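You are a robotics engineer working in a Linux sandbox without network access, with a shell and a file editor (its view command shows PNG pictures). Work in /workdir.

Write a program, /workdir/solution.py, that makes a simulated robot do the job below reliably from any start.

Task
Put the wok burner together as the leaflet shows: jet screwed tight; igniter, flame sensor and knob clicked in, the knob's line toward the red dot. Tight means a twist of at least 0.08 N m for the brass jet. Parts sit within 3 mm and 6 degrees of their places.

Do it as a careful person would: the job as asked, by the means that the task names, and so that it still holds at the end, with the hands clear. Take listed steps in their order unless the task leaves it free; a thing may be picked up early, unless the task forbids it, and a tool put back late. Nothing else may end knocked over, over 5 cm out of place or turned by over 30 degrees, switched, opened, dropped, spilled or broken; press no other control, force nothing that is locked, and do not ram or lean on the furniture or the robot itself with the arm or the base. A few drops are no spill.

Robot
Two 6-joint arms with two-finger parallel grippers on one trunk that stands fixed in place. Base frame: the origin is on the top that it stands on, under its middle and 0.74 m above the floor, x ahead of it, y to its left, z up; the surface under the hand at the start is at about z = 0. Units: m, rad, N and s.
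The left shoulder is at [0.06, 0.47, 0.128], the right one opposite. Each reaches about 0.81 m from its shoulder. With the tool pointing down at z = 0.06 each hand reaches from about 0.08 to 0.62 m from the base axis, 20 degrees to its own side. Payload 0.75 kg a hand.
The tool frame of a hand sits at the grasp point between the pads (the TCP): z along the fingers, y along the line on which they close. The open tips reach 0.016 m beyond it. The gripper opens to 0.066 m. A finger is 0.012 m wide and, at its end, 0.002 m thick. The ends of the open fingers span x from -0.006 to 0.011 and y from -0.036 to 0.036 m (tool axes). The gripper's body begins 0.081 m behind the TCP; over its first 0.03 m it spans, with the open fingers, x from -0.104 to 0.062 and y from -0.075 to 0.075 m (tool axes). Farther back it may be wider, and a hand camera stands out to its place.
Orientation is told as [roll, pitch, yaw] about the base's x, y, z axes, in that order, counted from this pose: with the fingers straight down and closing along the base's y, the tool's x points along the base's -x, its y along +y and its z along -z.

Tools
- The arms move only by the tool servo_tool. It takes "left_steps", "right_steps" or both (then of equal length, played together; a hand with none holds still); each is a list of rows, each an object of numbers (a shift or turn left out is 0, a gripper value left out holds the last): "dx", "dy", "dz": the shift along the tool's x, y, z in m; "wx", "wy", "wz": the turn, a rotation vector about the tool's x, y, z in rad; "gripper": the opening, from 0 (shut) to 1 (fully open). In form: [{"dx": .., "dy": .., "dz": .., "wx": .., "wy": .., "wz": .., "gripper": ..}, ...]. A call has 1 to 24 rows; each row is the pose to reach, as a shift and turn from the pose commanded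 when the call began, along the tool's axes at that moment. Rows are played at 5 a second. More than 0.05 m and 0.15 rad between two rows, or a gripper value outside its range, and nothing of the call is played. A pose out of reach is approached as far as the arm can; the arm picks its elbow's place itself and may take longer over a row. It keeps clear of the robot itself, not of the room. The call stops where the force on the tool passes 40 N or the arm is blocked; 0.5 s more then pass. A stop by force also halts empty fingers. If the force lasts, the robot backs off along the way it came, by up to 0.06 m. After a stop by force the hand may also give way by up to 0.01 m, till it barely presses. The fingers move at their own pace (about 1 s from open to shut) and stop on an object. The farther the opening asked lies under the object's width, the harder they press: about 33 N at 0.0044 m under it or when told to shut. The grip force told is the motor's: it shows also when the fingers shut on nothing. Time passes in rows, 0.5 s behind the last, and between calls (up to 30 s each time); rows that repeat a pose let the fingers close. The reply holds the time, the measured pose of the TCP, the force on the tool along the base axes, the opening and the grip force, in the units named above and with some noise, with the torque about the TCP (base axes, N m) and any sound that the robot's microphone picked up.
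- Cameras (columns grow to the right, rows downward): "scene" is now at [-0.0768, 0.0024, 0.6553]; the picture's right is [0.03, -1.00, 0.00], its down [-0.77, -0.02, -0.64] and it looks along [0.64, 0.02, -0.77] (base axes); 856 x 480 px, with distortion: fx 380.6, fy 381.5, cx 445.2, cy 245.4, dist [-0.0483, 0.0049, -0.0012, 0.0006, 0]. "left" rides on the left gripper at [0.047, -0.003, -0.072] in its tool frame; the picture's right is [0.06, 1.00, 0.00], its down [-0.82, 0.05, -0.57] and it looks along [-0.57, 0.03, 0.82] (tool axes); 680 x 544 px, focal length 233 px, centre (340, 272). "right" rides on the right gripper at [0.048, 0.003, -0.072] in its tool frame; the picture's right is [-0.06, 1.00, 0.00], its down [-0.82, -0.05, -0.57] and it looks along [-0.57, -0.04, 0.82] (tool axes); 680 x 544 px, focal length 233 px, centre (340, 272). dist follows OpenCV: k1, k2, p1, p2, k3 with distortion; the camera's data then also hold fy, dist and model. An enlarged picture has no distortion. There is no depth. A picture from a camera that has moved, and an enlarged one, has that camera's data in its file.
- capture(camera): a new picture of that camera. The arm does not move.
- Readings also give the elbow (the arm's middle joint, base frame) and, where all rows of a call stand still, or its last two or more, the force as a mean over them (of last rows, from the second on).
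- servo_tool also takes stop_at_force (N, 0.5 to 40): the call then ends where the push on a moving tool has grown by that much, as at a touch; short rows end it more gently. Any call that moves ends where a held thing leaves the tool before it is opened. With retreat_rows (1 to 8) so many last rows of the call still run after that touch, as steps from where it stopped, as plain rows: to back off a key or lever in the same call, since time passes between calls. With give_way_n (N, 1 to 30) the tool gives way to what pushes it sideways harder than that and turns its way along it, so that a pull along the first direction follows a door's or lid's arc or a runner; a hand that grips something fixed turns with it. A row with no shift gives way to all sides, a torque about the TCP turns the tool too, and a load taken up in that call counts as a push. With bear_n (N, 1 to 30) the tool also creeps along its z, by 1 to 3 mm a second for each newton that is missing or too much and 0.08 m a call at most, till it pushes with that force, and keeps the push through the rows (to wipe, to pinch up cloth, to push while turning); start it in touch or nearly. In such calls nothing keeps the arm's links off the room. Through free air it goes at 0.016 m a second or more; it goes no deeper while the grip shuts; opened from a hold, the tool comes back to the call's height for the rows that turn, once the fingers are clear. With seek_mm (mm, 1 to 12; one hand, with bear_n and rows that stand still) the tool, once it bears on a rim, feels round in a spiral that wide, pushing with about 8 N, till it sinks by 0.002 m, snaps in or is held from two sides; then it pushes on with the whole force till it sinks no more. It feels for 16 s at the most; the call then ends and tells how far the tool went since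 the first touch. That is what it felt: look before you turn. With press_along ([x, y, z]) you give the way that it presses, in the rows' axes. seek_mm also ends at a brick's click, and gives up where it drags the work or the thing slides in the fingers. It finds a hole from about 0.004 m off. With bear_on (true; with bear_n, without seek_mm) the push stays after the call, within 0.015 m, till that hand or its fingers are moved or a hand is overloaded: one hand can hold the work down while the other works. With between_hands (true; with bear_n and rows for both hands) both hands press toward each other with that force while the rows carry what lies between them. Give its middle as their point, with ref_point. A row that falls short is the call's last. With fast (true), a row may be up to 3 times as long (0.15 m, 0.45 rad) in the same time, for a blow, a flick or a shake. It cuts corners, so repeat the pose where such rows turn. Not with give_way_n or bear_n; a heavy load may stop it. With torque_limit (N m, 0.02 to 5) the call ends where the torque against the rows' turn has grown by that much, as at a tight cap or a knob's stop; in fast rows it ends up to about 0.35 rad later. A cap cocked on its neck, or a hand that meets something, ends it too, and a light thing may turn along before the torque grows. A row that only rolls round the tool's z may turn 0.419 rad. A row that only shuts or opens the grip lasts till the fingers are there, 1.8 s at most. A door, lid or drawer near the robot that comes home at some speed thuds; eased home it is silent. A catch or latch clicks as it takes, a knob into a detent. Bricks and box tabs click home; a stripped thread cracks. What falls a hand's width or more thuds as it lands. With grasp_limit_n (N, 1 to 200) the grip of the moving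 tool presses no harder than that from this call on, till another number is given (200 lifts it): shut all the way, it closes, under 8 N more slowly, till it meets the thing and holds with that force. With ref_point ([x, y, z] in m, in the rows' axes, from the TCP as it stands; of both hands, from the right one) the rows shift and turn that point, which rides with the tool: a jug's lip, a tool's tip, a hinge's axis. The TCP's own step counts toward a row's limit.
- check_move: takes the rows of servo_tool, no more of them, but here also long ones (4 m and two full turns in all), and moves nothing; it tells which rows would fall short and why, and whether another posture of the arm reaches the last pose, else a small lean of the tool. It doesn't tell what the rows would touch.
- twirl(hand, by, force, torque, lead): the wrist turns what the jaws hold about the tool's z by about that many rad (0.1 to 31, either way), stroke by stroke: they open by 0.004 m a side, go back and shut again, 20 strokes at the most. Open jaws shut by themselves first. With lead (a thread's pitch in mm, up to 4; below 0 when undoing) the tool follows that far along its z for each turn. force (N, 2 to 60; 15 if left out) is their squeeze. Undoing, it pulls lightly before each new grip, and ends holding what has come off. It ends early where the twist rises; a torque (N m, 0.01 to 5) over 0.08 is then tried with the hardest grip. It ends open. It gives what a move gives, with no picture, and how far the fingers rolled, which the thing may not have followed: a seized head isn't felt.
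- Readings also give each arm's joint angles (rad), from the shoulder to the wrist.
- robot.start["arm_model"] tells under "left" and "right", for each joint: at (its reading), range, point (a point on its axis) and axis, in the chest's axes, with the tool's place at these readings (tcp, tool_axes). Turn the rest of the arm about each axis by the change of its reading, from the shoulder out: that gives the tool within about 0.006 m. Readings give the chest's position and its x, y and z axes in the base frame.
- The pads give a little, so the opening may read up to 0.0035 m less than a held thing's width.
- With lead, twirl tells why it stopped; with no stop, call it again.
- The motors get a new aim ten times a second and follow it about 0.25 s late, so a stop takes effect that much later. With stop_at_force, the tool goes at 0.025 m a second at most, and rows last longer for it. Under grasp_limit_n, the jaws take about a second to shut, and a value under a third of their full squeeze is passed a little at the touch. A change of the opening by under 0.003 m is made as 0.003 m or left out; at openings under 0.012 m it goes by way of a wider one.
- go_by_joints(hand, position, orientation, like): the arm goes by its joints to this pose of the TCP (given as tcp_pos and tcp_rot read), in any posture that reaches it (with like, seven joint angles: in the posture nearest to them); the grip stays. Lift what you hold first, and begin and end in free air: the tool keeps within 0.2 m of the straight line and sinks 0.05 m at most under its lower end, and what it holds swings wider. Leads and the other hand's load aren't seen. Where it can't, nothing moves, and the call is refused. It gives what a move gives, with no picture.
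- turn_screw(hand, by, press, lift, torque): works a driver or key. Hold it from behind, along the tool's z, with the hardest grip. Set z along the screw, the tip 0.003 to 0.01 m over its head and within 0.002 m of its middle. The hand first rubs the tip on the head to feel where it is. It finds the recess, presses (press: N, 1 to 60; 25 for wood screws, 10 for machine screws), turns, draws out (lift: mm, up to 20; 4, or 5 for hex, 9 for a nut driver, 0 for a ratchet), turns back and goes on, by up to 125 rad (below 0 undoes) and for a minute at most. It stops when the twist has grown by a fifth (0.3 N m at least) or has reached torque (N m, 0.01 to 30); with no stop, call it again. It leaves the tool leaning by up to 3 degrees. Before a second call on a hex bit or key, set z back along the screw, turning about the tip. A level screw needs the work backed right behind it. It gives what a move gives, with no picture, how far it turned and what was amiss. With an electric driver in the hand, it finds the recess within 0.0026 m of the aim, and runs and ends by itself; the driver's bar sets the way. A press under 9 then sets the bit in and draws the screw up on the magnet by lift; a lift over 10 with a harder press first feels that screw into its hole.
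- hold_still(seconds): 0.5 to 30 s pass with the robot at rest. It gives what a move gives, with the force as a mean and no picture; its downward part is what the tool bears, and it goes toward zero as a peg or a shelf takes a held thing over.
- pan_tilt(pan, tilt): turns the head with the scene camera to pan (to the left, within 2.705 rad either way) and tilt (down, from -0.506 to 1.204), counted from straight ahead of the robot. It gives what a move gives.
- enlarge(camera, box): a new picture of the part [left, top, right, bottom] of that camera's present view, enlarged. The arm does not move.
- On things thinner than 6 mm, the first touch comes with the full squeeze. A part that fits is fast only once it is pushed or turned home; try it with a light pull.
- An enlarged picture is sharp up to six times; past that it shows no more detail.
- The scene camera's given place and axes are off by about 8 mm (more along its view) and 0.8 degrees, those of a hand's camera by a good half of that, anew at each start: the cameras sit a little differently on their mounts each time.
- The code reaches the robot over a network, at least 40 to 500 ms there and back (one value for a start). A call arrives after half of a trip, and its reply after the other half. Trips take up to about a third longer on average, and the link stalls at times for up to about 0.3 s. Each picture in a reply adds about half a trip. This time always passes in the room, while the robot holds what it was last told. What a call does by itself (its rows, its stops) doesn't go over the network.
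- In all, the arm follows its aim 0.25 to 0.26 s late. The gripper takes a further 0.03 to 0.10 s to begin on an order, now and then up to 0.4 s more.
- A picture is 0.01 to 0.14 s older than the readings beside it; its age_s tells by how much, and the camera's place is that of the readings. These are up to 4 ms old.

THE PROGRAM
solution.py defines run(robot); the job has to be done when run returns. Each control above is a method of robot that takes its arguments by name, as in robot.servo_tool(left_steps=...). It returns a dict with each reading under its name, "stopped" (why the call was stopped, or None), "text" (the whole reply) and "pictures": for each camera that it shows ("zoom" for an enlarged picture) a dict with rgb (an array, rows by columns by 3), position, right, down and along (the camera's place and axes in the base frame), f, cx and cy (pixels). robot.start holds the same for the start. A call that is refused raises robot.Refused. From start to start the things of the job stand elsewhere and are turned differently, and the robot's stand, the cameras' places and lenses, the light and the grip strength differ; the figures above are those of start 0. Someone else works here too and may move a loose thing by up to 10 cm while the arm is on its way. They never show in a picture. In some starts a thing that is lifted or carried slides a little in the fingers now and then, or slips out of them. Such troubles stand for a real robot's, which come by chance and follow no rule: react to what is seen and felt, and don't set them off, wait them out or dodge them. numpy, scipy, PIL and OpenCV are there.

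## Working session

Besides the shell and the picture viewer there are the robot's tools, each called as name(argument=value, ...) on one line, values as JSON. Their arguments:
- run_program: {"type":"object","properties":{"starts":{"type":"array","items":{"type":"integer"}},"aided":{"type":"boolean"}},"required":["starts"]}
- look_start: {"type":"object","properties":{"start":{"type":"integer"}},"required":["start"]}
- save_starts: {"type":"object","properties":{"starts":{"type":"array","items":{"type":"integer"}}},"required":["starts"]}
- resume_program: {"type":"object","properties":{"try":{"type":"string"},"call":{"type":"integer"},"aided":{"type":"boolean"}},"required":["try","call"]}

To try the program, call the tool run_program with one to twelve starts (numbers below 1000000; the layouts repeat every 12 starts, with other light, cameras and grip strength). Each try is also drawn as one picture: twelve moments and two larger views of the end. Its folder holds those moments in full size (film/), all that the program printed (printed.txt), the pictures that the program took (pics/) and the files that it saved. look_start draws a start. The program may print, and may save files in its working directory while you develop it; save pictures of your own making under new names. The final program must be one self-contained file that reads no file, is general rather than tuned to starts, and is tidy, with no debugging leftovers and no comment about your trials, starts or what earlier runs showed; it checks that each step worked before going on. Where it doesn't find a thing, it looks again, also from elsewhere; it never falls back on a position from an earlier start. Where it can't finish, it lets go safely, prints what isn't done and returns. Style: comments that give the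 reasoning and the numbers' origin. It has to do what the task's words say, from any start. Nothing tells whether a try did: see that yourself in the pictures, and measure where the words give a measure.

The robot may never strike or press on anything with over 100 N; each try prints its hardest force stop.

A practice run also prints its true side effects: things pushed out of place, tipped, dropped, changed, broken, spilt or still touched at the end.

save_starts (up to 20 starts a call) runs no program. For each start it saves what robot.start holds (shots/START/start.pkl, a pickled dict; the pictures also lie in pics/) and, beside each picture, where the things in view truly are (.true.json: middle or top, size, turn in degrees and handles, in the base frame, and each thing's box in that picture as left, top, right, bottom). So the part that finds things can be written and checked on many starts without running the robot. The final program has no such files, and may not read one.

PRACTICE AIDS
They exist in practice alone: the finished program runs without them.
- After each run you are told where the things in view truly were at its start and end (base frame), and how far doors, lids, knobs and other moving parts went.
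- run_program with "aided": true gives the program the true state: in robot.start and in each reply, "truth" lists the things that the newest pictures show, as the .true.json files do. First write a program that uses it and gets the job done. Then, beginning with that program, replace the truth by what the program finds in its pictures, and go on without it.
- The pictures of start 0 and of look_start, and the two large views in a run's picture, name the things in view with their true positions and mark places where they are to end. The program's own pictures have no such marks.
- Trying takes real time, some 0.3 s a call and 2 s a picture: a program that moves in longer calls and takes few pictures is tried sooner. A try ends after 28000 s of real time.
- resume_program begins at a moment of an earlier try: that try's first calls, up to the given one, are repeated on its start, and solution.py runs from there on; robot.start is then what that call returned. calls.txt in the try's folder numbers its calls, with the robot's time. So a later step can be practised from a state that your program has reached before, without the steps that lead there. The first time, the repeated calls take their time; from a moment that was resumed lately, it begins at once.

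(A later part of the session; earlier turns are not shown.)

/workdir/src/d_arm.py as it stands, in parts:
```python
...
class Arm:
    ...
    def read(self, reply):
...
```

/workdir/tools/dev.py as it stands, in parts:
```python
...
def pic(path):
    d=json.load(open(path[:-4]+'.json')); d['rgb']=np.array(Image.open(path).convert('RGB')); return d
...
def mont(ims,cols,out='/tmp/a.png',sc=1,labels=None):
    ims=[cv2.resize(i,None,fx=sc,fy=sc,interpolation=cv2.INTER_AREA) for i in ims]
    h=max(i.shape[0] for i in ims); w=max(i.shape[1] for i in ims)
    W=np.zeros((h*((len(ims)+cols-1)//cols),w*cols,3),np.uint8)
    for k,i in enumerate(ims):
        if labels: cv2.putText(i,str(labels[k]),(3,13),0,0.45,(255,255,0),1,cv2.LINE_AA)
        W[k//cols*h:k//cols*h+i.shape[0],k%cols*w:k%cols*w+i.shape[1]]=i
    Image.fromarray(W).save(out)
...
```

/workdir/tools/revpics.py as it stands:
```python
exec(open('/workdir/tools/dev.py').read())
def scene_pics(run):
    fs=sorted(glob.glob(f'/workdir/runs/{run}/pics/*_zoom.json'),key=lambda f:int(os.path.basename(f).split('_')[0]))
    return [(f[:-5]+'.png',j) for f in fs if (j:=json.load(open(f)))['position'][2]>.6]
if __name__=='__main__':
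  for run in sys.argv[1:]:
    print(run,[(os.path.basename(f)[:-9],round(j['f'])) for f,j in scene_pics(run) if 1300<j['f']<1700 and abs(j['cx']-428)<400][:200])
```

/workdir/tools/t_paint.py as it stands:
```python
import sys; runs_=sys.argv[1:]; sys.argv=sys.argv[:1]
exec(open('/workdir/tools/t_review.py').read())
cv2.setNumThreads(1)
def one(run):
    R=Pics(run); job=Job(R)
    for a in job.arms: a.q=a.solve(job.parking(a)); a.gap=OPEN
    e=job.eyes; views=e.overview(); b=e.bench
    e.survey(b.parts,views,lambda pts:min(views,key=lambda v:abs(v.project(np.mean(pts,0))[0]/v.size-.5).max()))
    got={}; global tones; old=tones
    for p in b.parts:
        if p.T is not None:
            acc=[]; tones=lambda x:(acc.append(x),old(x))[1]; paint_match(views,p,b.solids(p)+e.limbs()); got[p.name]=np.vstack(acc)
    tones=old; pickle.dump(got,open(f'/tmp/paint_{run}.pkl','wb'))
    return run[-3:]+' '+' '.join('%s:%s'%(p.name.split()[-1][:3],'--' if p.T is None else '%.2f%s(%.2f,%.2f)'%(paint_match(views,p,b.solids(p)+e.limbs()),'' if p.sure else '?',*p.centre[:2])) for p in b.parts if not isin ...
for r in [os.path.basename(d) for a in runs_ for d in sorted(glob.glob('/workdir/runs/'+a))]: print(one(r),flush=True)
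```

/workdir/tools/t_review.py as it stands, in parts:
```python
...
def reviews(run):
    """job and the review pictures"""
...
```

run_program(starts=[252,253,254,255,256,257,258,259,260,261,262,263])

```text
start 252: the program ran to its end; ended at 1360 s after 1240 calls; force stops 0; side effects: none; picture: runs/067_start252/film.png
truly, at the start (base frame, m): grey mixing tube middle [0.274, 0.262, 0.023], turned -40.0 degrees; grey burner head middle [0.428, 0.256, 0.021], turned -93.0 degrees; large brass flame ring middle [0.423, 0.433, 0.016], turned 141.0 degrees; black cover ring middle [0.249, 0.425, 0.016], turned 109.0 degrees; small brass crown middle [0.303, -0.154, 0.019], turned -93.0 degrees; black centre disc middle [0.299, -0.239, 0.016], turned -93.0 degrees; black pan support arm middle [0.433, -0.15, 0.049], turned -3.0 degrees; black pan support arm middle [0.431, -0.21, 0.049], turned -3.0 degrees; black pan support arm middle [0.428, -0.27, 0.049], turned -3.0 degrees; black pan support arm middle [0.425, -0.33, 0.049], turned -3.0 degrees; green bezel middle [0.3, -0.329, 0.02], turned -93.0 degrees; brass jet middle [0.201, -0.178, 0.018], turned -89.0 degrees; white igniter middle [0.247, -0.155, 0.016], turned -96.0 degrees; copper flame sensor middle [0.18, -0.39, 0.007], turned -96.0 degrees; black control knob middle [0.135, -0.27, 0.009], turned 133.0 degrees; steel burner base middle [0.347, 0.044, 0.042], turned -93.0 degrees
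truly, at the end (base frame, m): grey mixing tube middle [0.36, 0.043, 0.068], turned -74.0 degrees; grey burner head middle [0.36, 0.044, 0.085], turned -92.0 degrees; large brass flame ring middle [0.36, 0.044, 0.093], turned 96.0 degrees; black cover ring middle [0.36, 0.044, 0.1], turned 88.0 degrees; small brass crown middle [0.36, 0.044, 0.096], turned 166.0 degrees; black centre disc middle [0.36, 0.043, 0.105], turned -70.0 degrees; black pan support arm middle [0.298, -0.012, 0.094], turned -138.0 degrees; black pan support arm middle [0.416, -0.018, 0.094], turned -48.0 degrees; black pan support arm middle [0.421, 0.1, 0.094], turned 42.0 degrees; black pan support arm middle [0.304, 0.105, 0.094], turned 132.0 degrees; green bezel middle [0.245, 0.049, 0.057], turned -125.0 degrees; white igniter middle [0.363, 0.113, 0.077], turned -84.0 degrees; copper flame sensor middle [0.357, -0.025, 0.077], turned -20.0 degrees; black control knob middle [0.245, 0.049, 0.071], turned -93.0 degrees
The wok burner is put together.

start 253: the program ran to its end; ended at 1146 s after 1034 calls; force stops 0; side effects: none; picture: runs/067_start253/film.png
truly, at the start (base frame, m): grey mixing tube middle [0.161, 0.212, 0.013], turned 65.0 degrees; grey burner head middle [0.421, 0.197, 0.017], turned -88.0 degrees; large brass flame ring middle [0.371, 0.375, 0.012], turned 107.0 degrees; black cover ring middle [0.222, 0.336, 0.011], turned 82.0 degrees; small brass crown middle [0.334, -0.199, 0.014], turned 172.0 degrees; black centre disc middle [0.371, -0.3, 0.012], turned 41.0 degrees; black pan support arm middle [0.462, -0.207, 0.044], turned 2.0 degrees; black pan support arm middle [0.464, -0.267, 0.044], turned 2.0 degrees; black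 pan support arm middle [0.466, -0.327, 0.044], turned 2.0 degrees; black pan support arm middle [0.469, -0.387, 0.044], turned 2.0 degrees; green bezel middle [0.344, -0.397, 0.016], turned -88.0 degrees; brass jet middle [0.164, -0.091, 0.002], turned -74.0 degrees; white igniter middle [0.327, -0.443, 0.011], turned 12.0 degrees; copper flame sensor middle [0.18, -0.323, -0.001], turned 136.0 degrees; black control knob middle [0.268, -0.467, 0.011], turned 96.0 degrees; steel burner base middle [0.359, -0.021, 0.037], turned -88.0 degrees
truly, at the end (base frame, m): grey mixing tube middle [0.372, -0.021, 0.063], turned -145.0 degrees; grey burner head middle [0.372, -0.02, 0.081], turned 32.0 degrees; large brass flame ring middle [0.372, -0.02, 0.089], turned -75.0 degrees; black cover ring middle [0.372, -0.02, 0.095], turned 172.0 degrees; small brass crown middle [0.372, -0.021, 0.091], turned -161.0 degrees; black centre disc middle [0.372, -0.021, 0.101], turned 68.0 degrees; black pan support arm middle [0.315, -0.082, 0.089], turned -133.0 degrees; black pan support arm middle [0.432, -0.076, 0.089], turned -43.0 degrees; black pan support arm middle [0.428, 0.041, 0.089], turned 47.0 degrees; black pan support arm middle [0.31, 0.036, 0.089], turned 137.0 degrees; green bezel middle [0.256, -0.025, 0.053], turned -63.0 degrees; brass jet middle [0.371, -0.021, 0.063], turned 150.0 degrees; white igniter middle [0.369, 0.048, 0.073], turned -49.0 degrees; copper flame sensor middle [0.374, -0.089, 0.073], turned -101.0 degrees; black control knob middle [0.256, -0.025, 0.067], turned -89.0 degrees
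The wok burner is put together.

start 254: the program ran to its end; ended at 1458 s after 1031 calls; force stops 0; side effects: none; picture: runs/067_start254/film.png
truly, at the start (base frame, m): grey mixing tube middle [0.27, 0.202, 0.015], turned 159.0 degrees; grey burner head middle [0.428, 0.202, 0.014], turned -89.0 degrees; large brass flame ring middle [0.491, 0.367, 0.009], turned -153.0 degrees; black cover ring middle [0.268, 0.354, 0.008], turned -52.0 degrees; small brass crown middle [0.332, -0.215, 0.011], turned -89.0 degrees; black centre disc middle [0.35, -0.289, 0.009], turned -51.0 degrees; black pan support arm middle [0.461, -0.202, 0.041], turned 1.0 degrees; black pan support arm middle [0.463, -0.262, 0.041], turned 1.0 degrees; black pan support arm middle [0.464, -0.322, 0.041], turned 1.0 degrees; black pan support arm middle [0.465, -0.382, 0.041], turned 1.0 degrees; green bezel middle [0.34, -0.39, 0.013], turned -89.0 degrees; brass jet middle [0.157, -0.237, -0.001], turned 17.0 degrees; white igniter middle [0.172, -0.235, -0.004], turned 0.0 degrees; copper flame sensor middle [0.177, -0.447, -0.004], turned 48.0 degrees; black control knob middle [0.208, -0.376, 0.013], turned 116.0 degrees; steel burner base middle [0.362, -0.014, 0.034], turned -89.0 degrees
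truly, at the end (base frame, m): grey mixing tube middle [0.374, -0.014, 0.06], turned -135.0 degrees; grey burner head middle [0.374, -0.014, 0.078], turned -87.0 degrees; large brass flame ring middle [0.374, -0.014, 0.086], turned -123.0 degrees; black cover ring middle [0.374, -0.014, 0.092], turned -17.0 degrees; small brass crown middle [0.374, -0.014, 0.088], turned -56.0 degrees; black centre disc middle [0.374, -0.014, 0.098], turned 145.0 degrees; black pan support arm middle [0.317, -0.074, 0.086], turned -134.0 degrees; black pan support arm middle [0.434, -0.071, 0.086], turned -44.0 degrees; black pan support arm middle [0.432, 0.046, 0.086], turned 46.0 degrees; black pan support arm middle [0.314, 0.044, 0.086], turned 136.0 degrees; green bezel middle [0.259, -0.016, 0.05], turned -73.0 degrees; brass jet middle [0.374, -0.014, 0.06], turned -155.0 degrees; white igniter middle [0.373, 0.055, 0.07], turned 115.0 degrees; copper flame sensor middle [0.376, -0.083, 0.07], turned -34.0 degrees; black control knob middle [0.259, -0.016, 0.064], turned -89.0 degrees
The wok burner is put together.

start 255: the program ran to its end; ended at 1161 s after 1070 calls; force stops 0; side effects: none; picture: runs/067_start255/film.png
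truly, at the start (base frame, m): grey mixing tube middle [0.125, 0.181, 0.005], turned -59.0 degrees; grey burner head middle [0.389, 0.187, 0.016], turned -161.0 degrees; large brass flame ring middle [0.373, 0.344, 0.011], turned -2.0 degrees; black cover ring middle [0.171, 0.301, 0.01], turned 17.0 degrees; small brass crown middle [0.52, -0.441, 0.013], turned 125.0 degrees; black centre disc middle [0.374, -0.334, 0.011], turned -151.0 degrees; black pan support arm middle [0.457, -0.207, 0.043], turned 5.0 degrees; black pan support arm middle [0.462, -0.267, 0.043], turned 5.0 degrees; black pan support arm middle [0.467, -0.327, 0.043], turned 5.0 degrees; black pan support arm middle [0.472, -0.387, 0.043], turned 5.0 degrees; green bezel middle [0.348, -0.403, 0.015], turned -85.0 degrees; brass jet middle [0.161, -0.27, 0.001], turned -174.0 degrees; white igniter middle [0.2, -0.22, 0.01], turned -46.0 degrees; copper flame sensor middle [0.304, -0.418, 0.011], turned -177.0 degrees; black control knob middle [0.273, -0.328, 0.015], turned -160.0 degrees; steel burner base middle [0.345, -0.026, 0.036], turned -85.0 degrees
truly, at the end (base frame, m): grey mixing tube middle [0.357, -0.025, 0.062], turned 93.0 degrees; grey burner head middle [0.357, -0.024, 0.08], turned -85.0 degrees; large brass flame ring middle [0.357, -0.025, 0.088], turned -30.0 degrees; black cover ring middle [0.357, -0.025, 0.094], turned 31.0 degrees; small brass crown middle [0.357, -0.025, 0.09], turned 78.0 degrees; black centre disc middle [0.357, -0.025, 0.099], turned -22.0 degrees; black pan support arm middle [0.304, -0.089, 0.088], turned -130.0 degrees; black pan support arm middle [0.421, -0.078, 0.088], turned -40.0 degrees; black pan support arm middle [0.41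, 0.039, 0.088], turned 50.0 degrees; black pan support arm middle [0.293, 0.028, 0.088], turned 140.0 degrees; green bezel middle [0.243, -0.035, 0.052], turned -64.0 degrees; white igniter middle [0.351, 0.044, 0.072], turned -49.0 degrees; copper flame sensor middle [0.363, -0.094, 0.072], turned -63.0 degrees; black control knob middle [0.243, -0.035, 0.066], turned -85.0 degrees
the burner head has turned in its seat
the knob is not where it was seen; trying again
The wok burner is put together.

start 256: the program ran to its end; ended at 1035 s after 1020 calls; force stops 0; side effects: none; picture: runs/067_start256/film.png
truly, at the start (base frame, m): grey mixing tube middle [0.252, 0.313, 0.025], turned 97.0 degrees; grey burner head middle [0.473, 0.225, 0.024], turned -97.0 degrees; large brass flame ring middle [0.59, 0.39, 0.017], turned 46.0 degrees; black cover ring middle [0.355, 0.432, 0.018], turned -103.0 degrees; small brass crown middle [0.3, -0.42, 0.016], turned 40.0 degrees; black centre disc middle [0.309, -0.259, 0.019], turned -97.0 degrees; black pan support arm middle [0.449, -0.18, 0.051], turned -7.0 degrees; black pan support arm middle [0.442, -0.24, 0.051], turned -7.0 degrees; black pan support arm middle [0.435, -0.3, 0.051], turned -7.0 degrees; black pan support arm middle [0.427, -0.359, 0.051], turned -7.0 degrees; green bezel middle [0.303, -0.349, 0.023], turned -97.0 degrees; brass jet middle [0.264, -0.214, 0.021], turned -154.0 degrees; white igniter middle [0.208, -0.139, 0.018], turned -3.0 degrees; copper flame sensor middle [0.186, -0.249, 0.018], turned 55.0 degrees; black control knob middle [0.139, -0.349, 0.011], turned 35.0 degrees; steel burner base middle [0.377, 0.02, 0.044], turned -97.0 degrees
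truly, at the end (base frame, m): grey mixing tube middle [0.39, 0.018, 0.07], turned -84.0 degrees; grey burner head middle [0.39, 0.017, 0.088], turned 23.0 degrees; large brass flame ring middle [0.39, 0.018, 0.096], turned 12.0 degrees; black cover ring middle [0.39, 0.017, 0.102], turned -88.0 degrees; small brass crown middle [0.39, 0.018, 0.098], turned 163.0 degrees; black centre disc middle [0.39, 0.018, 0.107], turned -159.0 degrees; black pan support arm middle [0.325, -0.033, 0.096], turned -142.0 degrees; black pan support arm middle [0.441, -0.047, 0.096], turned -52.0 degrees; black pan support arm middle [0.455, 0.069, 0.096], turned 38.0 degrees; black pan support arm middle [0.339, 0.084, 0.096], turned 128.0 degrees; green bezel middle [0.276, 0.032, 0.06], turned -83.0 degrees; white igniter middle [0.398, 0.086, 0.08], turned -101.0 degrees; copper flame sensor middle [0.382, -0.051, 0.08], turned -86.0 degrees; black control knob middle [0.276, 0.032, 0.074], turned -98.0 degrees
the burner head is not where it was seen; trying again
The wok burner is put together.

start 257: the program ran to its end; ended at 1416 s after 1273 calls; force stops 0; side effects: none; picture: runs/067_start257/film.png
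truly, at the start (base frame, m): grey mixing tube middle [0.237, 0.244, 0.02], turned 160.0 degrees; grey burner head middle [0.507, 0.25, 0.018], turned -84.0 degrees; large brass flame ring middle [0.456, 0.452, 0.013], turned -3.0 degrees; black cover ring middle [0.244, 0.378, 0.013], turned -12.0 degrees; small brass crown middle [0.336, -0.152, 0.016], turned -92.0 degrees; black centre disc middle [0.346, -0.259, 0.013], turned 132.0 degrees; black pan support arm middle [0.466, -0.148, 0.046], turned -2.0 degrees; black pan support arm middle [0.463, -0.208, 0.046], turned -2.0 degrees; black pan support arm middle [0.461, -0.268, 0.046], turned -2.0 degrees; black pan support arm middle [0.458, -0.328, 0.046], turned -2.0 degrees; green bezel middle [0.333, -0.327, 0.017], turned -92.0 degrees; brass jet middle [0.188, -0.072, 0.003], turned 153.0 degrees; white igniter middle [0.166, -0.148, 0.001], turned 30.0 degrees; copper flame sensor middle [0.184, -0.387, 0.001], turned -14.0 degrees; black control knob middle [0.144, -0.329, 0.006], turned 5.0 degrees; steel burner base middle [0.378, 0.046, 0.039], turned -92.0 degrees
truly, at the end (base frame, m): grey mixing tube middle [0.39, 0.047, 0.065], turned 141.0 degrees; grey burner head middle [0.39, 0.048, 0.082], turned -92.0 degrees; large brass flame ring middle [0.39, 0.047, 0.09], turned 20.0 degrees; black cover ring middle [0.391, 0.047, 0.097], turned -22.0 degrees; small brass crown middle [0.39, 0.048, 0.093], turned -158.0 degrees; black centre disc middle [0.39, 0.048, 0.102], turned 61.0 degrees; black pan support arm middle [0.329, -0.01, 0.091], turned -137.0 degrees; black pan support arm middle [0.447, -0.015, 0.091], turned -47.0 degrees; black pan support arm middle [0.451, 0.102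, 0.09], turned 43.0 degrees; black pan support arm middle [0.334, 0.108, 0.091], turned 133.0 degrees; green bezel middle [0.276, 0.051, 0.054], turned -51.0 degrees; white igniter middle [0.393, 0.115, 0.074], turned -96.0 degrees; copper flame sensor middle [0.388, -0.023, 0.074], turned -107.0 degrees; black control knob middle [0.276, 0.051, 0.068], turned -91.0 degrees
the pan support does not go in; trying again
the centre disc has left its seat
The wok burner is put together.

start 258: the program ran to its end; ended at 1291 s after 1188 calls; force stops 0; side effects: none; picture: runs/067_start258/film.png
truly, at the start (base frame, m): grey mixing tube middle [0.143, 0.23, 0.009], turned 108.0 degrees; grey burner head middle [0.343, 0.323, 0.019], turned -1.0 degrees; large brass flame ring middle [0.508, 0.477, 0.014], turned -125.0 degrees; black cover ring middle [0.306, 0.531, 0.013], turned -164.0 degrees; small brass crown middle [0.328, -0.102, 0.017], turned -89.0 degrees; black centre disc middle [0.379, -0.17, 0.014], turned 30.0 degrees; black pan support arm middle [0.457, -0.09, 0.047], turned 1.0 degrees; black pan support arm middle [0.458, -0.15, 0.047], turned 1.0 degrees; black pan support arm middle [0.459, -0.21, 0.047], turned 1.0 degrees; black pan support arm middle [0.46, -0.27, 0.047], turned 1.0 degrees; green bezel middle [0.335, -0.277, 0.018], turned -89.0 degrees; brass jet middle [0.178, 0.013, 0.004], turned -158.0 degrees; white igniter middle [0.276, -0.177, 0.014], turned -70.0 degrees; copper flame sensor middle [0.18, -0.233, 0.002], turned 129.0 degrees; black control knob middle [0.156, -0.321, 0.007], turned -116.0 degrees; steel burner base middle [0.359, 0.099, 0.04], turned -89.0 degrees
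truly, at the end (base frame, m): grey mixing tube middle [0.372, 0.099, 0.066], turned 154.0 degrees; grey burner head middle [0.372, 0.099, 0.083], turned -90.0 degrees; large brass flame ring middle [0.372, 0.1, 0.091], turned -168.0 degrees; black cover ring middle [0.372, 0.1, 0.098], turned 92.0 degrees; small brass crown middle [0.372, 0.1, 0.094], turned -124.0 degrees; black centre disc middle [0.372, 0.1, 0.103], turned 127.0 degrees; black pan support arm middle [0.314, 0.039, 0.092], turned -134.0 degrees; black pan support arm middle [0.431, 0.041, 0.092], turned -44.0 degrees; black pan support arm middle [0.43, 0.158, 0.092], turned 46.0 degrees; black pan support arm middle [0.312, 0.156, 0.092], turned 137.0 degrees; green bezel middle [0.256, 0.097, 0.055], turned -30.0 degrees; white igniter middle [0.37, 0.168, 0.075], turned -116.0 degrees; copper flame sensor middle [0.373, 0.03, 0.075], turned -101.0 degrees; black control knob middle [0.256, 0.097, 0.069], turned -90.0 degrees; steel burner base middle [0.359, 0.099, 0.04], turned -89.0 degrees
The wok burner is put together.

start 259: the program ran to its end; ended at 1243 s after 1027 calls; force stops 0; side effects: none; picture: runs/067_start259/film.png
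truly, at the start (base frame, m): grey mixing tube middle [0.174, 0.269, 0.009], turned -121.0 degrees; grey burner head middle [0.447, 0.259, 0.02], turned -96.0 degrees; large brass flame ring middle [0.475, 0.446, 0.015], turned 164.0 degrees; black cover ring middle [0.298, 0.418, 0.014], turned 139.0 degrees; small brass crown middle [0.352, -0.369, 0.017], turned 149.0 degrees; black centre disc middle [0.295, -0.169, 0.015], turned -172.0 degrees; black pan support arm middle [0.432, -0.147, 0.047], turned -6.0 degrees; black pan support arm middle [0.426, -0.207, 0.047], turned -6.0 degrees; black pan support arm middle [0.42, -0.266, 0.047], turned -6.0 degrees; black pan support arm middle [0.414, -0.326, 0.047], turned -6.0 degrees; green bezel middle [0.289, -0.319, 0.019], turned -96.0 degrees; brass jet middle [0.148, -0.121, 0.005], turned 115.0 degrees; white igniter middle [0.272, -0.229, 0.014], turned 5.0 degrees; copper flame sensor middle [0.174, -0.278, 0.014], turned 139.0 degrees; black control knob middle [0.134, -0.221, 0.007], turned 69.0 degrees; steel burner base middle [0.355, 0.052, 0.04], turned -96.0 degrees
truly, at the end (base frame, m): grey mixing tube middle [0.368, 0.051, 0.066], turned -175.0 degrees; grey burner head middle [0.368, 0.05, 0.084], turned -94.0 degrees; large brass flame ring middle [0.368, 0.05, 0.092], turned -177.0 degrees; black cover ring middle [0.368, 0.05, 0.098], turned 121.0 degrees; small brass crown middle [0.368, 0.051, 0.094], turned 65.0 degrees; black centre disc middle [0.368, 0.051, 0.104], turned -162.0 degrees; black pan support arm middle [0.304, -0.002, 0.092], turned -141.0 degrees; black pan support arm middle [0.42, -0.014, 0.092], turned -51.0 degrees; black pan support arm middle [0.432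, 0.103, 0.092], turned 39.0 degrees; black pan support arm middle [0.315, 0.114, 0.092], turned 130.0 degrees; green bezel middle [0.254, 0.062, 0.056], turned 102.0 degrees; white igniter middle [0.375, 0.119, 0.076], turned -92.0 degrees; copper flame sensor middle [0.361, -0.018, 0.076], turned -60.0 degrees; black control knob middle [0.253, 0.062, 0.07], turned -96.0 degrees
The wok burner is put together.

start 260: the program ran to its end; ended at 1202 s after 1110 calls; force stops 0; side effects: none; picture: runs/067_start260/film.png
truly, at the start (base frame, m): grey mixing tube middle [0.143, 0.229, 0.013], turned 78.0 degrees; grey burner head middle [0.465, 0.279, 0.023], turned -6.0 degrees; large brass flame ring middle [0.528, 0.453, 0.016], turned 53.0 degrees; black cover ring middle [0.312, 0.399, 0.018], turned -65.0 degrees; small brass crown middle [0.333, -0.14, 0.021], turned -89.0 degrees; black centre disc middle [0.525, -0.379, 0.012], turned -67.0 degrees; black pan support arm middle [0.463, -0.128, 0.051], turned 1.0 degrees; black pan support arm middle [0.464, -0.188, 0.051], turned 1.0 degrees; black pan support arm middle [0.465, -0.248, 0.051], turned 1.0 degrees; black pan support arm middle [0.466, -0.308, 0.051], turned 1.0 degrees; green bezel middle [0.341, -0.315, 0.022], turned -89.0 degrees; brass jet middle [0.225, -0.184, 0.02], turned 39.0 degrees; white igniter middle [0.217, -0.121, 0.017], turned -41.0 degrees; copper flame sensor middle [0.157, -0.228, 0.006], turned 111.0 degrees; black control knob middle [0.178, -0.358, 0.011], turned -38.0 degrees; steel burner base middle [0.364, 0.06, 0.044], turned -89.0 degrees
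truly, at the end (base frame, m): grey mixing tube middle [0.377, 0.06, 0.07], turned 65.0 degrees; grey burner head middle [0.377, 0.06, 0.087], turned -89.0 degrees; large brass flame ring middle [0.377, 0.06, 0.095], turned 71.0 degrees; black cover ring middle [0.377, 0.06, 0.102], turned -83.0 degrees; small brass crown middle [0.377, 0.06, 0.098], turned -139.0 degrees; black centre disc middle [0.377, 0.061, 0.107], turned 110.0 degrees; black pan support arm middle [0.32, 0.001, 0.095], turned -134.0 degrees; black pan support arm middle [0.436, 0.003, 0.096], turned -43.0 degrees; black pan support arm middle [0.434, 0.12, 0.096], turned 46.0 degrees; black pan support arm middle [0.316, 0.118, 0.096], turned 136.0 degrees; green bezel middle [0.261, 0.059, 0.059], turned 96.0 degrees; white igniter middle [0.375, 0.13, 0.079], turned -97.0 degrees; copper flame sensor middle [0.378, -0.008, 0.079], turned -93.0 degrees; black control knob middle [0.261, 0.059, 0.073], turned -90.0 degrees
the mixing tube has slipped out of the left hand; trying again
The wok burner is put together.

start 261: the program ran to its end; ended at 1305 s after 898 calls; force stops 0; side effects: none; picture: runs/067_start261/film.png
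truly, at the start (base frame, m): grey mixing tube middle [0.245, 0.158, 0.025], turned -122.0 degrees; grey burner head middle [0.441, 0.2, 0.023], turned -86.0 degrees; large brass flame ring middle [0.512, 0.383, 0.017], turned -59.0 degrees; black cover ring middle [0.225, 0.392, 0.018], turned 140.0 degrees; small brass crown middle [0.597, -0.366, 0.015], turned -174.0 degrees; black centre disc middle [0.413, -0.281, 0.018], turned 68.0 degrees; black pan support arm middle [0.495, -0.203, 0.051], turned 4.0 degrees; black pan support arm middle [0.499, -0.262, 0.051], turned 4.0 degrees; black pan support arm middle [0.504, -0.322, 0.051], turned 4.0 degrees; black pan support arm middle [0.508, -0.382, 0.051], turned 4.0 degrees; green bezel middle [0.384, -0.396, 0.022], turned -86.0 degrees; brass jet middle [0.238, -0.226, 0.02], turned 97.0 degrees; white igniter middle [0.185, -0.2, 0.006], turned 27.0 degrees; copper flame sensor middle [0.2, -0.401, 0.006], turned -142.0 degrees; black control knob middle [0.278, -0.457, 0.023], turned -72.0 degrees; steel burner base middle [0.386, -0.02, 0.044], turned -86.0 degrees
truly, at the end (base frame, m): grey mixing tube middle [0.399, -0.019, 0.07], turned -45.0 degrees; grey burner head middle [0.4, -0.019, 0.087], turned 34.0 degrees; large brass flame ring middle [0.4, -0.019, 0.095], turned -129.0 degrees; black cover ring middle [0.4, -0.019, 0.102], turned -156.0 degrees; small brass crown middle [0.399, -0.019, 0.098], turned 171.0 degrees; black centre disc middle [0.399, -0.019, 0.107], turned -82.0 degrees; black pan support arm middle [0.344, -0.081, 0.096], turned -131.0 degrees; black pan support arm middle [0.462, -0.073, 0.096], turned -41.0 degrees; black pan support arm middle [0.453, 0.044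, 0.096], turned 49.0 degrees; black pan support arm middle [0.336, 0.035, 0.096], turned 139.0 degrees; green bezel middle [0.284, -0.027, 0.059], turned -65.0 degrees; brass jet middle [0.399, -0.019, 0.069], turned -109.0 degrees; white igniter middle [0.394, 0.05, 0.079], turned -71.0 degrees; copper flame sensor middle [0.404, -0.088, 0.079], turned -87.0 degrees; black control knob middle [0.284, -0.027, 0.073], turned -85.0 degrees
The wok burner is put together.

start 262: the program ran to its end; ended at 1178 s after 1128 calls; force stops 0; side effects: none; picture: runs/067_start262/film.png
truly, at the start (base frame, m): grey mixing tube middle [0.22, 0.256, 0.022], turned -13.0 degrees; grey burner head middle [0.449, 0.295, 0.021], turned -92.0 degrees; large brass flame ring middle [0.497, 0.463, 0.015], turned 180.0 degrees; black cover ring middle [0.336, 0.485, 0.015], turned 33.0 degrees; small brass crown middle [0.328, -0.116, 0.018], turned -92.0 degrees; black centre disc middle [0.366, -0.202, 0.016], turned 148.0 degrees; black pan support arm middle [0.458, -0.111, 0.048], turned -2.0 degrees; black pan support arm middle [0.456, -0.171, 0.048], turned -2.0 degrees; black pan support arm middle [0.454, -0.231, 0.048], turned -2.0 degrees; black pan support arm middle [0.451, -0.291, 0.048], turned -2.0 degrees; green bezel middle [0.326, -0.291, 0.019], turned -92.0 degrees; brass jet middle [0.16, -0.088, 0.005], turned -130.0 degrees; white igniter middle [0.179, -0.18, 0.003], turned -68.0 degrees; copper flame sensor middle [0.209, -0.363, 0.003], turned -47.0 degrees; black control knob middle [0.163, -0.311, 0.008], turned 105.0 degrees; steel burner base middle [0.37, 0.083, 0.041], turned -92.0 degrees
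truly, at the end (base frame, m): grey mixing tube middle [0.383, 0.082, 0.067], turned 48.0 degrees; grey burner head middle [0.383, 0.082, 0.085], turned -92.0 degrees; large brass flame ring middle [0.383, 0.082, 0.092], turned 132.0 degrees; black cover ring middle [0.383, 0.082, 0.099], turned -31.0 degrees; small brass crown middle [0.383, 0.082, 0.095], turned -3.0 degrees; black centre disc middle [0.382, 0.082, 0.104], turned -151.0 degrees; black pan support arm middle [0.323, 0.026, 0.092], turned -137.0 degrees; black pan support arm middle [0.439, 0.021, 0.093], turned -47.0 degrees; black pan support arm middle [0.444, 0.138, 0.093], turned 43.0 degrees; black pan support arm middle [0.327, 0.143, 0.093], turned 133.0 degrees; green bezel middle [0.269, 0.087, 0.056], turned 102.0 degrees; white igniter middle [0.386, 0.151, 0.076], turned 33.0 degrees; copper flame sensor middle [0.38, 0.013, 0.076], turned -64.0 degrees; black control knob middle [0.268, 0.086, 0.071], turned -91.0 degrees
The wok burner is put together.

start 263: the program ran to its end; ended at 1155 s after 888 calls; force stops 0; side effects: none; picture: runs/067_start263/film.png
truly, at the start (base frame, m): grey mixing tube middle [0.268, 0.142, 0.02], turned -45.0 degrees; grey burner head middle [0.389, 0.184, 0.019], turned -165.0 degrees; large brass flame ring middle [0.417, 0.337, 0.014], turned 180.0 degrees; black cover ring middle [0.265, 0.359, 0.013], turned 96.0 degrees; small brass crown middle [0.326, -0.237, 0.016], turned -86.0 degrees; black centre disc middle [0.561, -0.435, 0.004], turned 59.0 degrees; black pan support arm middle [0.455, -0.218, 0.046], turned 4.0 degrees; black pan support arm middle [0.459, -0.278, 0.046], turned 4.0 degrees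; black pan support arm middle [0.463, -0.338, 0.046], turned 4.0 degrees; black pan support arm middle [0.467, -0.398, 0.046], turned 4.0 degrees; green bezel middle [0.343, -0.411, 0.018], turned -86.0 degrees; brass jet middle [0.205, -0.309, 0.016], turned 73.0 degrees; white igniter middle [0.212, -0.233, 0.013], turned -43.0 degrees; copper flame sensor middle [0.154, -0.372, 0.001], turned -178.0 degrees; black control knob middle [0.232, -0.47, 0.018], turned -76.0 degrees; steel burner base middle [0.346, -0.035, 0.039], turned -86.0 degrees
truly, at the end (base frame, m): grey mixing tube middle [0.359, -0.034, 0.065], turned 106.0 degrees; grey burner head middle [0.36, -0.034, 0.083], turned 33.0 degrees; large brass flame ring middle [0.359, -0.034, 0.091], turned 18.0 degrees; black cover ring middle [0.359, -0.034, 0.097], turned 177.0 degrees; small brass crown middle [0.359, -0.034, 0.093], turned -71.0 degrees; black centre disc middle [0.359, -0.034, 0.102], turned 88.0 degrees; black pan support arm middle [0.304, -0.097, 0.091], turned -131.0 degrees; black pan support arm middle [0.422, -0.089, 0.091], turned -41.0 degrees; black pan support arm middle [0.413, 0.029, 0.091], turned 49.0 degrees; black pan support arm middle [0.296, 0.02, 0.091], turned 139.0 degrees; green bezel middle [0.244, -0.043, 0.055], turned -71.0 degrees; brass jet middle [0.359, -0.034, 0.065], turned 4.0 degrees; white igniter middle [0.354, 0.035, 0.075], turned -66.0 degrees; copper flame sensor middle [0.363, -0.103, 0.075], turned -44.0 degrees; black control knob middle [0.244, -0.042, 0.069], turned -85.0 degrees
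The wok burner is put together.
```

```bash
cd /workdir && cat tools/seq.py && head -5 runs/067_start257/calls.txt && grep -c . runs/067_start257/calls.txt && grep -il "thud\|crack" runs/067_*/calls.txt; grep -i -h -o "thud\|crack\|click" runs/067_*/calls.txt | sort | uniq -c; ls runs/067_start257/pics | wc -l; grep -n "def roll" -A32 src/d_arm.py | sed -n 1,70p
```

```text
# usage: seq.py run from to [scale] [cols] [s|h|a]
exec(open('/workdir/tools/dev.py').read())
run,a,b=sys.argv[1],int(sys.argv[2]),int(sys.argv[3]); sc=float(sys.argv[4]) if len(sys.argv)>4 else .35; cols=int(sys.argv[5]) if len(sys.argv)>5 else 5; kind=sys.argv[6] if len(sys.argv)>6 else 's'
fs=sorted((int(os.path.basename(f).split('_')[0]),f) for f in glob.glob(f'/workdir/runs/{run}/pics/*.png'))
fs=[(n,f) for n,f in fs if a<=n<=b and (kind=='a' or (z:=json.load(open(f[:-4]+'.json'))['position'][2])>.6 and kind=='s' or z<.3 and kind=='h' and 'zoom' not in f)]
mont([pic(f)['rgb'] for _,f in fs],cols,sc=sc,labels=[n for n,_ in fs]); print(len(fs))
1 2.5 s go_by_joints
2 5.1 s go_by_joints
3 6.4 s pan_tilt
4 6.7 s capture
5 7.0 s enlarge
1273
1080
428:    def rolled(self, q, angle):
429-        """The same posture with the last joint at that angle about the tool's z."""
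430-        return np.r_[q[:5], self.chain.handedness * angle]
431-
432:    def roll(self, angle, torque):
433-        """Turns the last joint alone toward that angle, till it meets that much torque.
434-        Tells whether it did. One full call of rows is slow enough for the stop's delay."""
435-        try:
436-            self.send(np.linspace(self.aim, self.rolled(self.aim, angle), ROWS + 1)[1:],
437-                      torque_limit=torque)
438-        except Stopped as stop:
439-            return "torque" in str(stop)
440-        return False
441-
442:    def roll_axis(self):
443-        """Where the last joint's axis passes the fingertips."""
444-        return (self.pose + self.pose_at(self.q + np.pi * np.eye(6)[5]))[:3, 3] / 2
```

View /workdir/runs/067_start257/film.png

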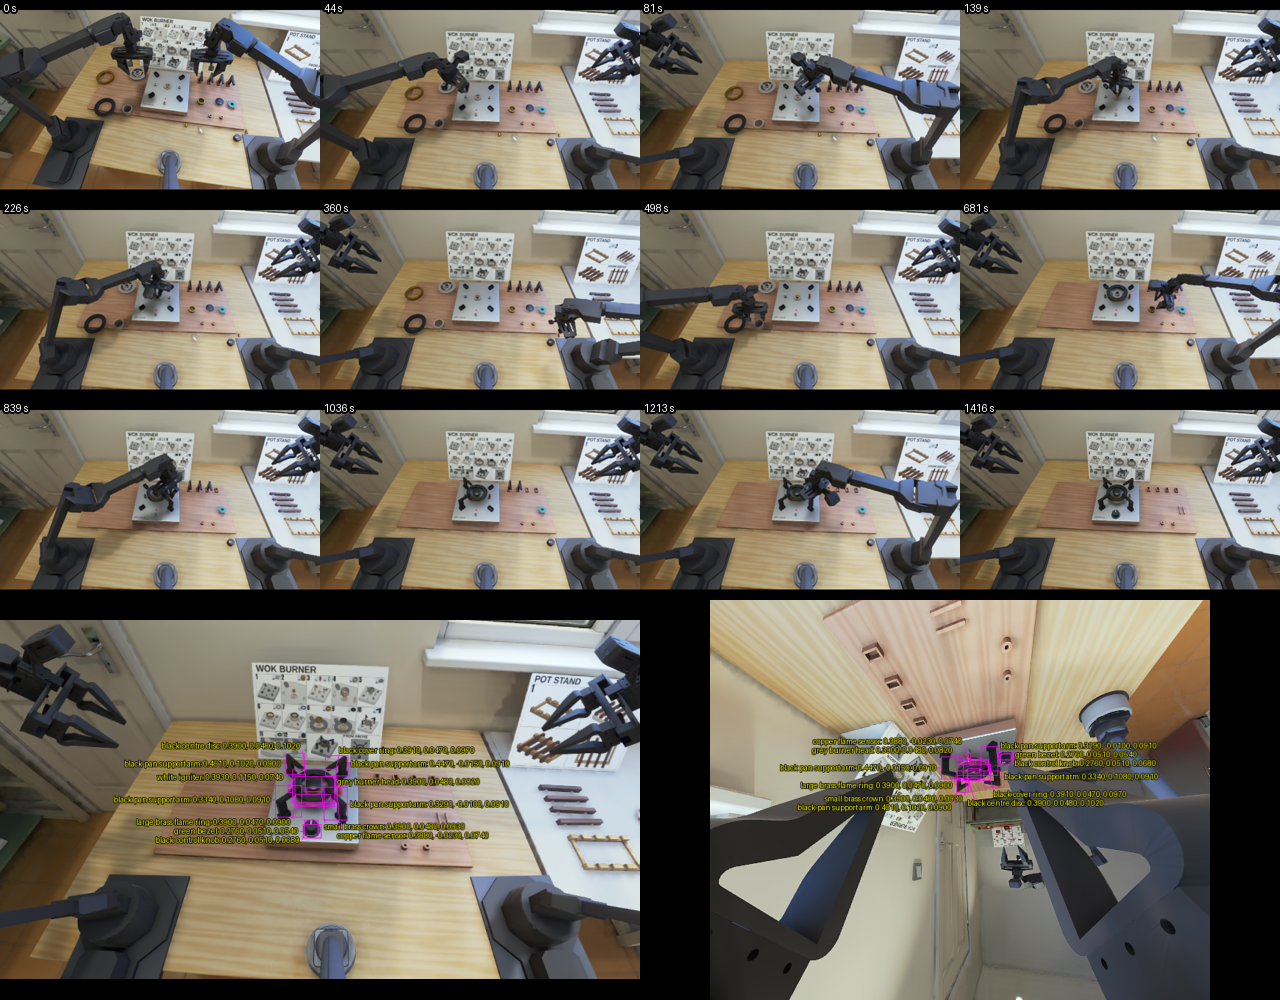

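```bash
cd /workdir && cat > /tmp/h.py <<'EOF'
import sys; sys.argv=sys.argv[:1]
exec(open('/workdir/tools/t_review.py').read())
ims=[];lab=[]
for run,sl in (('067_start257',slice(8,None)),('067_start255',slice(4,10))):
    job,ps=reviews(run); print(run,[os.path.basename(p)[:-9] for p in ps])
    for p in ps[sl]:
        im=pic(p)['rgb']; h,w=im.shape[:2]; ims.append(im[h//2-170:h//2+130,w//2-150:w//2+150].copy()); lab.append(run[-3:]+':'+os.path.basename(p)[:-9])
mont(ims,5,labels=lab)
EOF
python3 /tmp/h.py
```

```text
067_start257 ['207', '275', '446', '486', '525', '569', '619', '667', '708', '793', '962', '976', '1045', '1132', '1207', '1335']
067_start255 ['201', '274', '345', '384', '436', '476', '519', '579', '618', '661', '704', '747', '839', '877', '929', '997', '1039', '1129']
```

View /tmp/a.png

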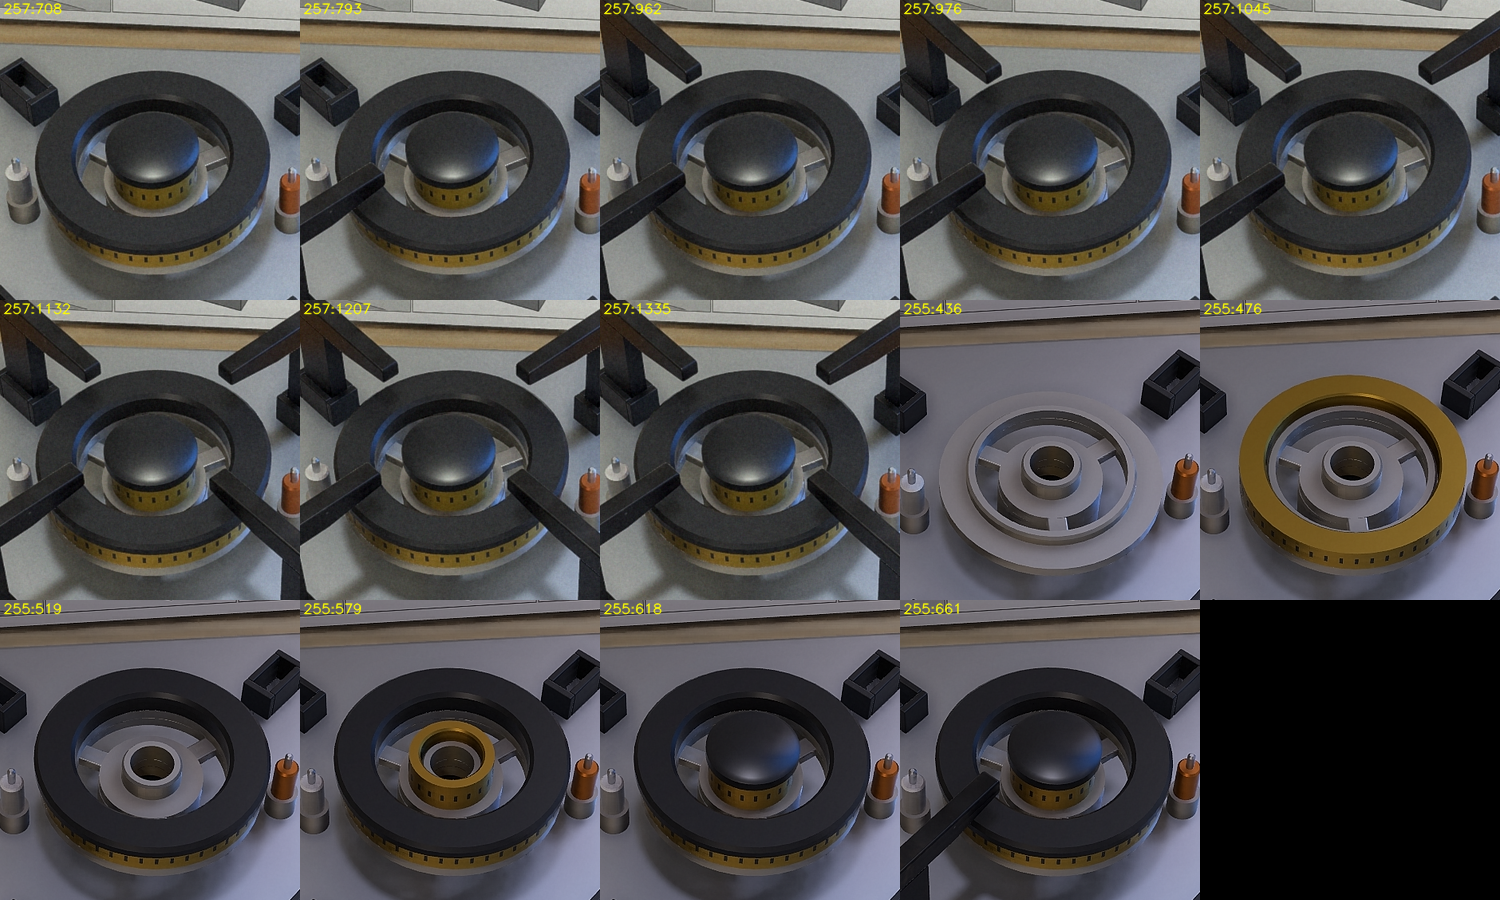

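```bash
cd /workdir && python3 - <<'EOF'
exec(open('/workdir/tools/revpics.py').read().split("if __name__")[0])
S=[(int(os.path.basename(f).split('_')[0]),f) for f,j in scene_pics('067_start255')]
S=[(n,f) for n,f in S if 700<=n<=1000]
print([n for n,_ in S])
rev=[661,704,747,839,877,929,997,1039,1129]
ims=[];lab=[]
for n in rev:
    im=pic(f'/workdir/runs/067_start255/pics/{n:03d}_zoom.png')['rgb']; h,w=im.shape[:2]; ims.append(im[:,w//2-250:w//2+250].copy()); lab.append(n)
mont(ims,3,sc=.8,labels=lab)
EOF
```

```text
[701, 704, 705, 706, 707, 708, 709, 710, 724, 736, 744, 747, 748, 749, 750, 751, 752, 753, 767, 776, 779, 780, 781, 782, 783, 784, 798, 808, 811, 812, 813, 814, 815, 816, 827, 835, 839, 840, 841, 842, 843, 844, 845, 858, 866, 874, 877, 878, 879, 880, 881, 882, 883, 898, 918, 926, 929, 930, 932, 933, 934, 935, 936, 949, 961, 977, 985, 994, 997, 998, 999, 1000]
```

View /tmp/a.png

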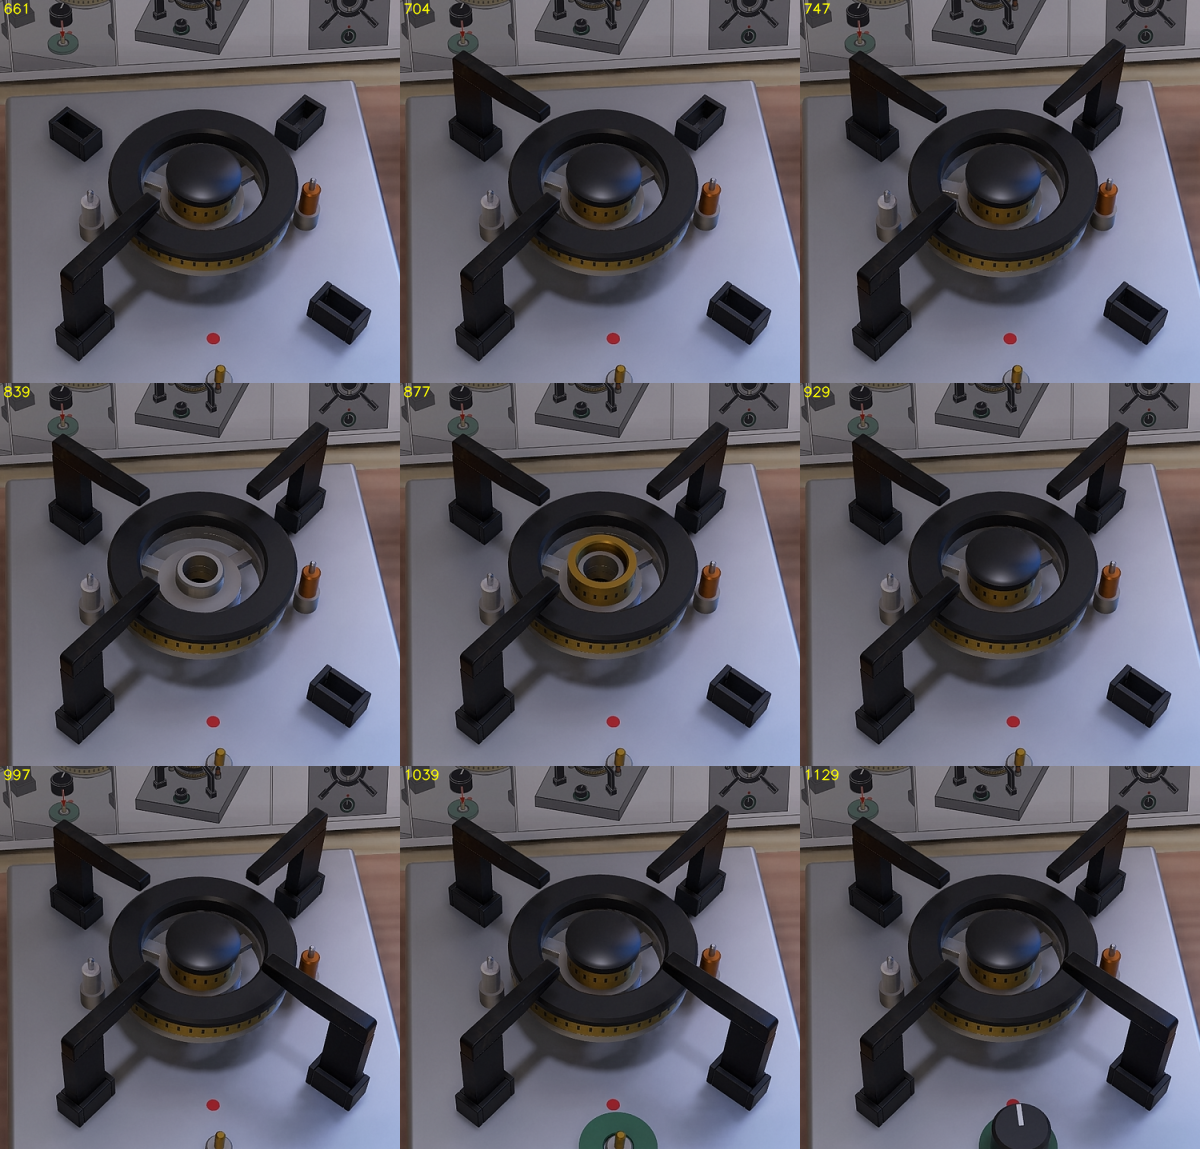

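```bash
cd /workdir && cmp solution.py bak/solution_066.py && cmp solution.py runs/067_start263/solution.py && echo same-as-tested; python3 -m py_compile solution.py; grep -n "^import\|^from" solution.py; echo '--- leftovers?'; grep -n -i "open(\|pickle\|\.load(\|imwrite\|\.save(\|truth\|debug\|todo\|trial\|earlier run\|practice\|start [0-9]\|time\.sleep" solution.py; echo '--- prints'; grep -n "print(" solution.py; grep -h -i "hardest\|force stop" runs/067_*/printed.txt | sort | uniq -c
sed 's/^    e.survey(b.parts/    [setattr(p,"leeway",1.5) for p in b.parts]; e.survey(b.parts/' tools/t_paint.py > /tmp/t_lee.py; python3 /tmp/t_lee.py '067_start25[2-4]' > /tmp/l1.txt & python3 /tmp/t_lee.py '067_start25[5-7]' > /tmp/l2.txt; wait; cat /tmp/l1.txt /tmp/l2.txt
```

```text
same-as-tested
8:import collections
9:import contextlib
10:import copy
11:import functools
12:import itertools
13:import re
15:import cv2
16:import numpy as np
17:from scipy import ndimage, sparse
18:from scipy.linalg import block_diag
19:from scipy.spatial import ConvexHull
20:from scipy.spatial.distance import cdist
21:from scipy.spatial.transform import Rotation
--- leftovers?
--- prints
2116:                    print(f"the {part.name} has left its seat")
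2121:                        print(f"the {part.name} has turned in its seat")
2389:                print(f"{trouble}; looking on")
2455:                print(f"{trouble}; trying again")
2649:                print(f"{trouble}; trying again")
2670:                print(f"{loss}; coming back to it")
2690:        print("The wok burner is put together.")
2694:        print(f"Stopped: {reason}. Not done: "
252 jet:0.72(0.18,-0.18) ign:0.68?(0.23,-0.16) sen:0.60?(0.16,-0.39) tub:0.75(0.25,0.26) hea:0.86(0.41,0.25) rin:0.77(0.40,0.43) rin:0.70(0.23,0.42) cro:0.60(0.28,-0.15) dis:0.76(0.28,-0.24) bez:0.88(0.28,-0.33) kno:0.66(0.12,-0.27)
253 jet:0.58(0.16,-0.08) ign:0.79?(0.32,-0.43) sen:0.73?(0.18,-0.31) tub:0.66(0.16,0.22) hea:0.83(0.42,0.21) rin:0.86(0.37,0.38) rin:0.68(0.22,0.34) cro:0.51(0.33,-0.19) dis:0.60(0.37,-0.29) bez:0.80(0.34,-0.39) kno:0.65(0.27,-0.46)
254 jet:0.79(0.15,-0.24) ign:0.74?(0.17,-0.24) sen:0.53?(0.17,-0.45) tub:0.72(0.26,0.20) hea:0.85(0.42,0.20) rin:0.90(0.48,0.36) rin:0.77(0.26,0.35) cro:0.58(0.33,-0.22) dis:0.64(0.35,-0.29) bez:0.86(0.34,-0.39) kno:0.53(0.20,-0.38)
255 jet:0.89(0.16,-0.28) ign:0.80?(0.20,-0.23) sen:0.68?(0.30,-0.43) tub:0.75(0.13,0.17) hea:0.87(0.39,0.18) rin:0.83(0.38,0.33) rin:0.79(0.17,0.29) cro:0.73(0.51,-0.45) dis:0.70?(0.37,-0.34) bez:0.89(0.34,-0.41) kno:0.57(0.27,-0.34)
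256 jet:0.76(0.26,-0.21) ign:0.79?(0.20,-0.14) sen:0.63?(0.18,-0.24) tub:0.73(0.25,0.32) hea:0.83(0.47,0.23) rin:0.77(0.58,0.40) rin:0.69(0.35,0.44) cro:0.66(0.30,-0.41) dis:0.78(0.31,-0.25) bez:0.81(0.30,-0.34) kno:0.62(0.14,-0.34)
257 jet:0.82(0.17,-0.07) ign:0.84?(0.15,-0.14) sen:0.78?(0.17,-0.38) tub:0.67(0.22,0.25) hea:0.78(0.49,0.26) rin:0.87(0.44,0.46) rin:0.79(0.23,0.38) cro:0.64(0.32,-0.15) dis:0.67(0.33,-0.25) bez:0.83(0.32,-0.32) kno:0.49(0.13,-0.32)
```

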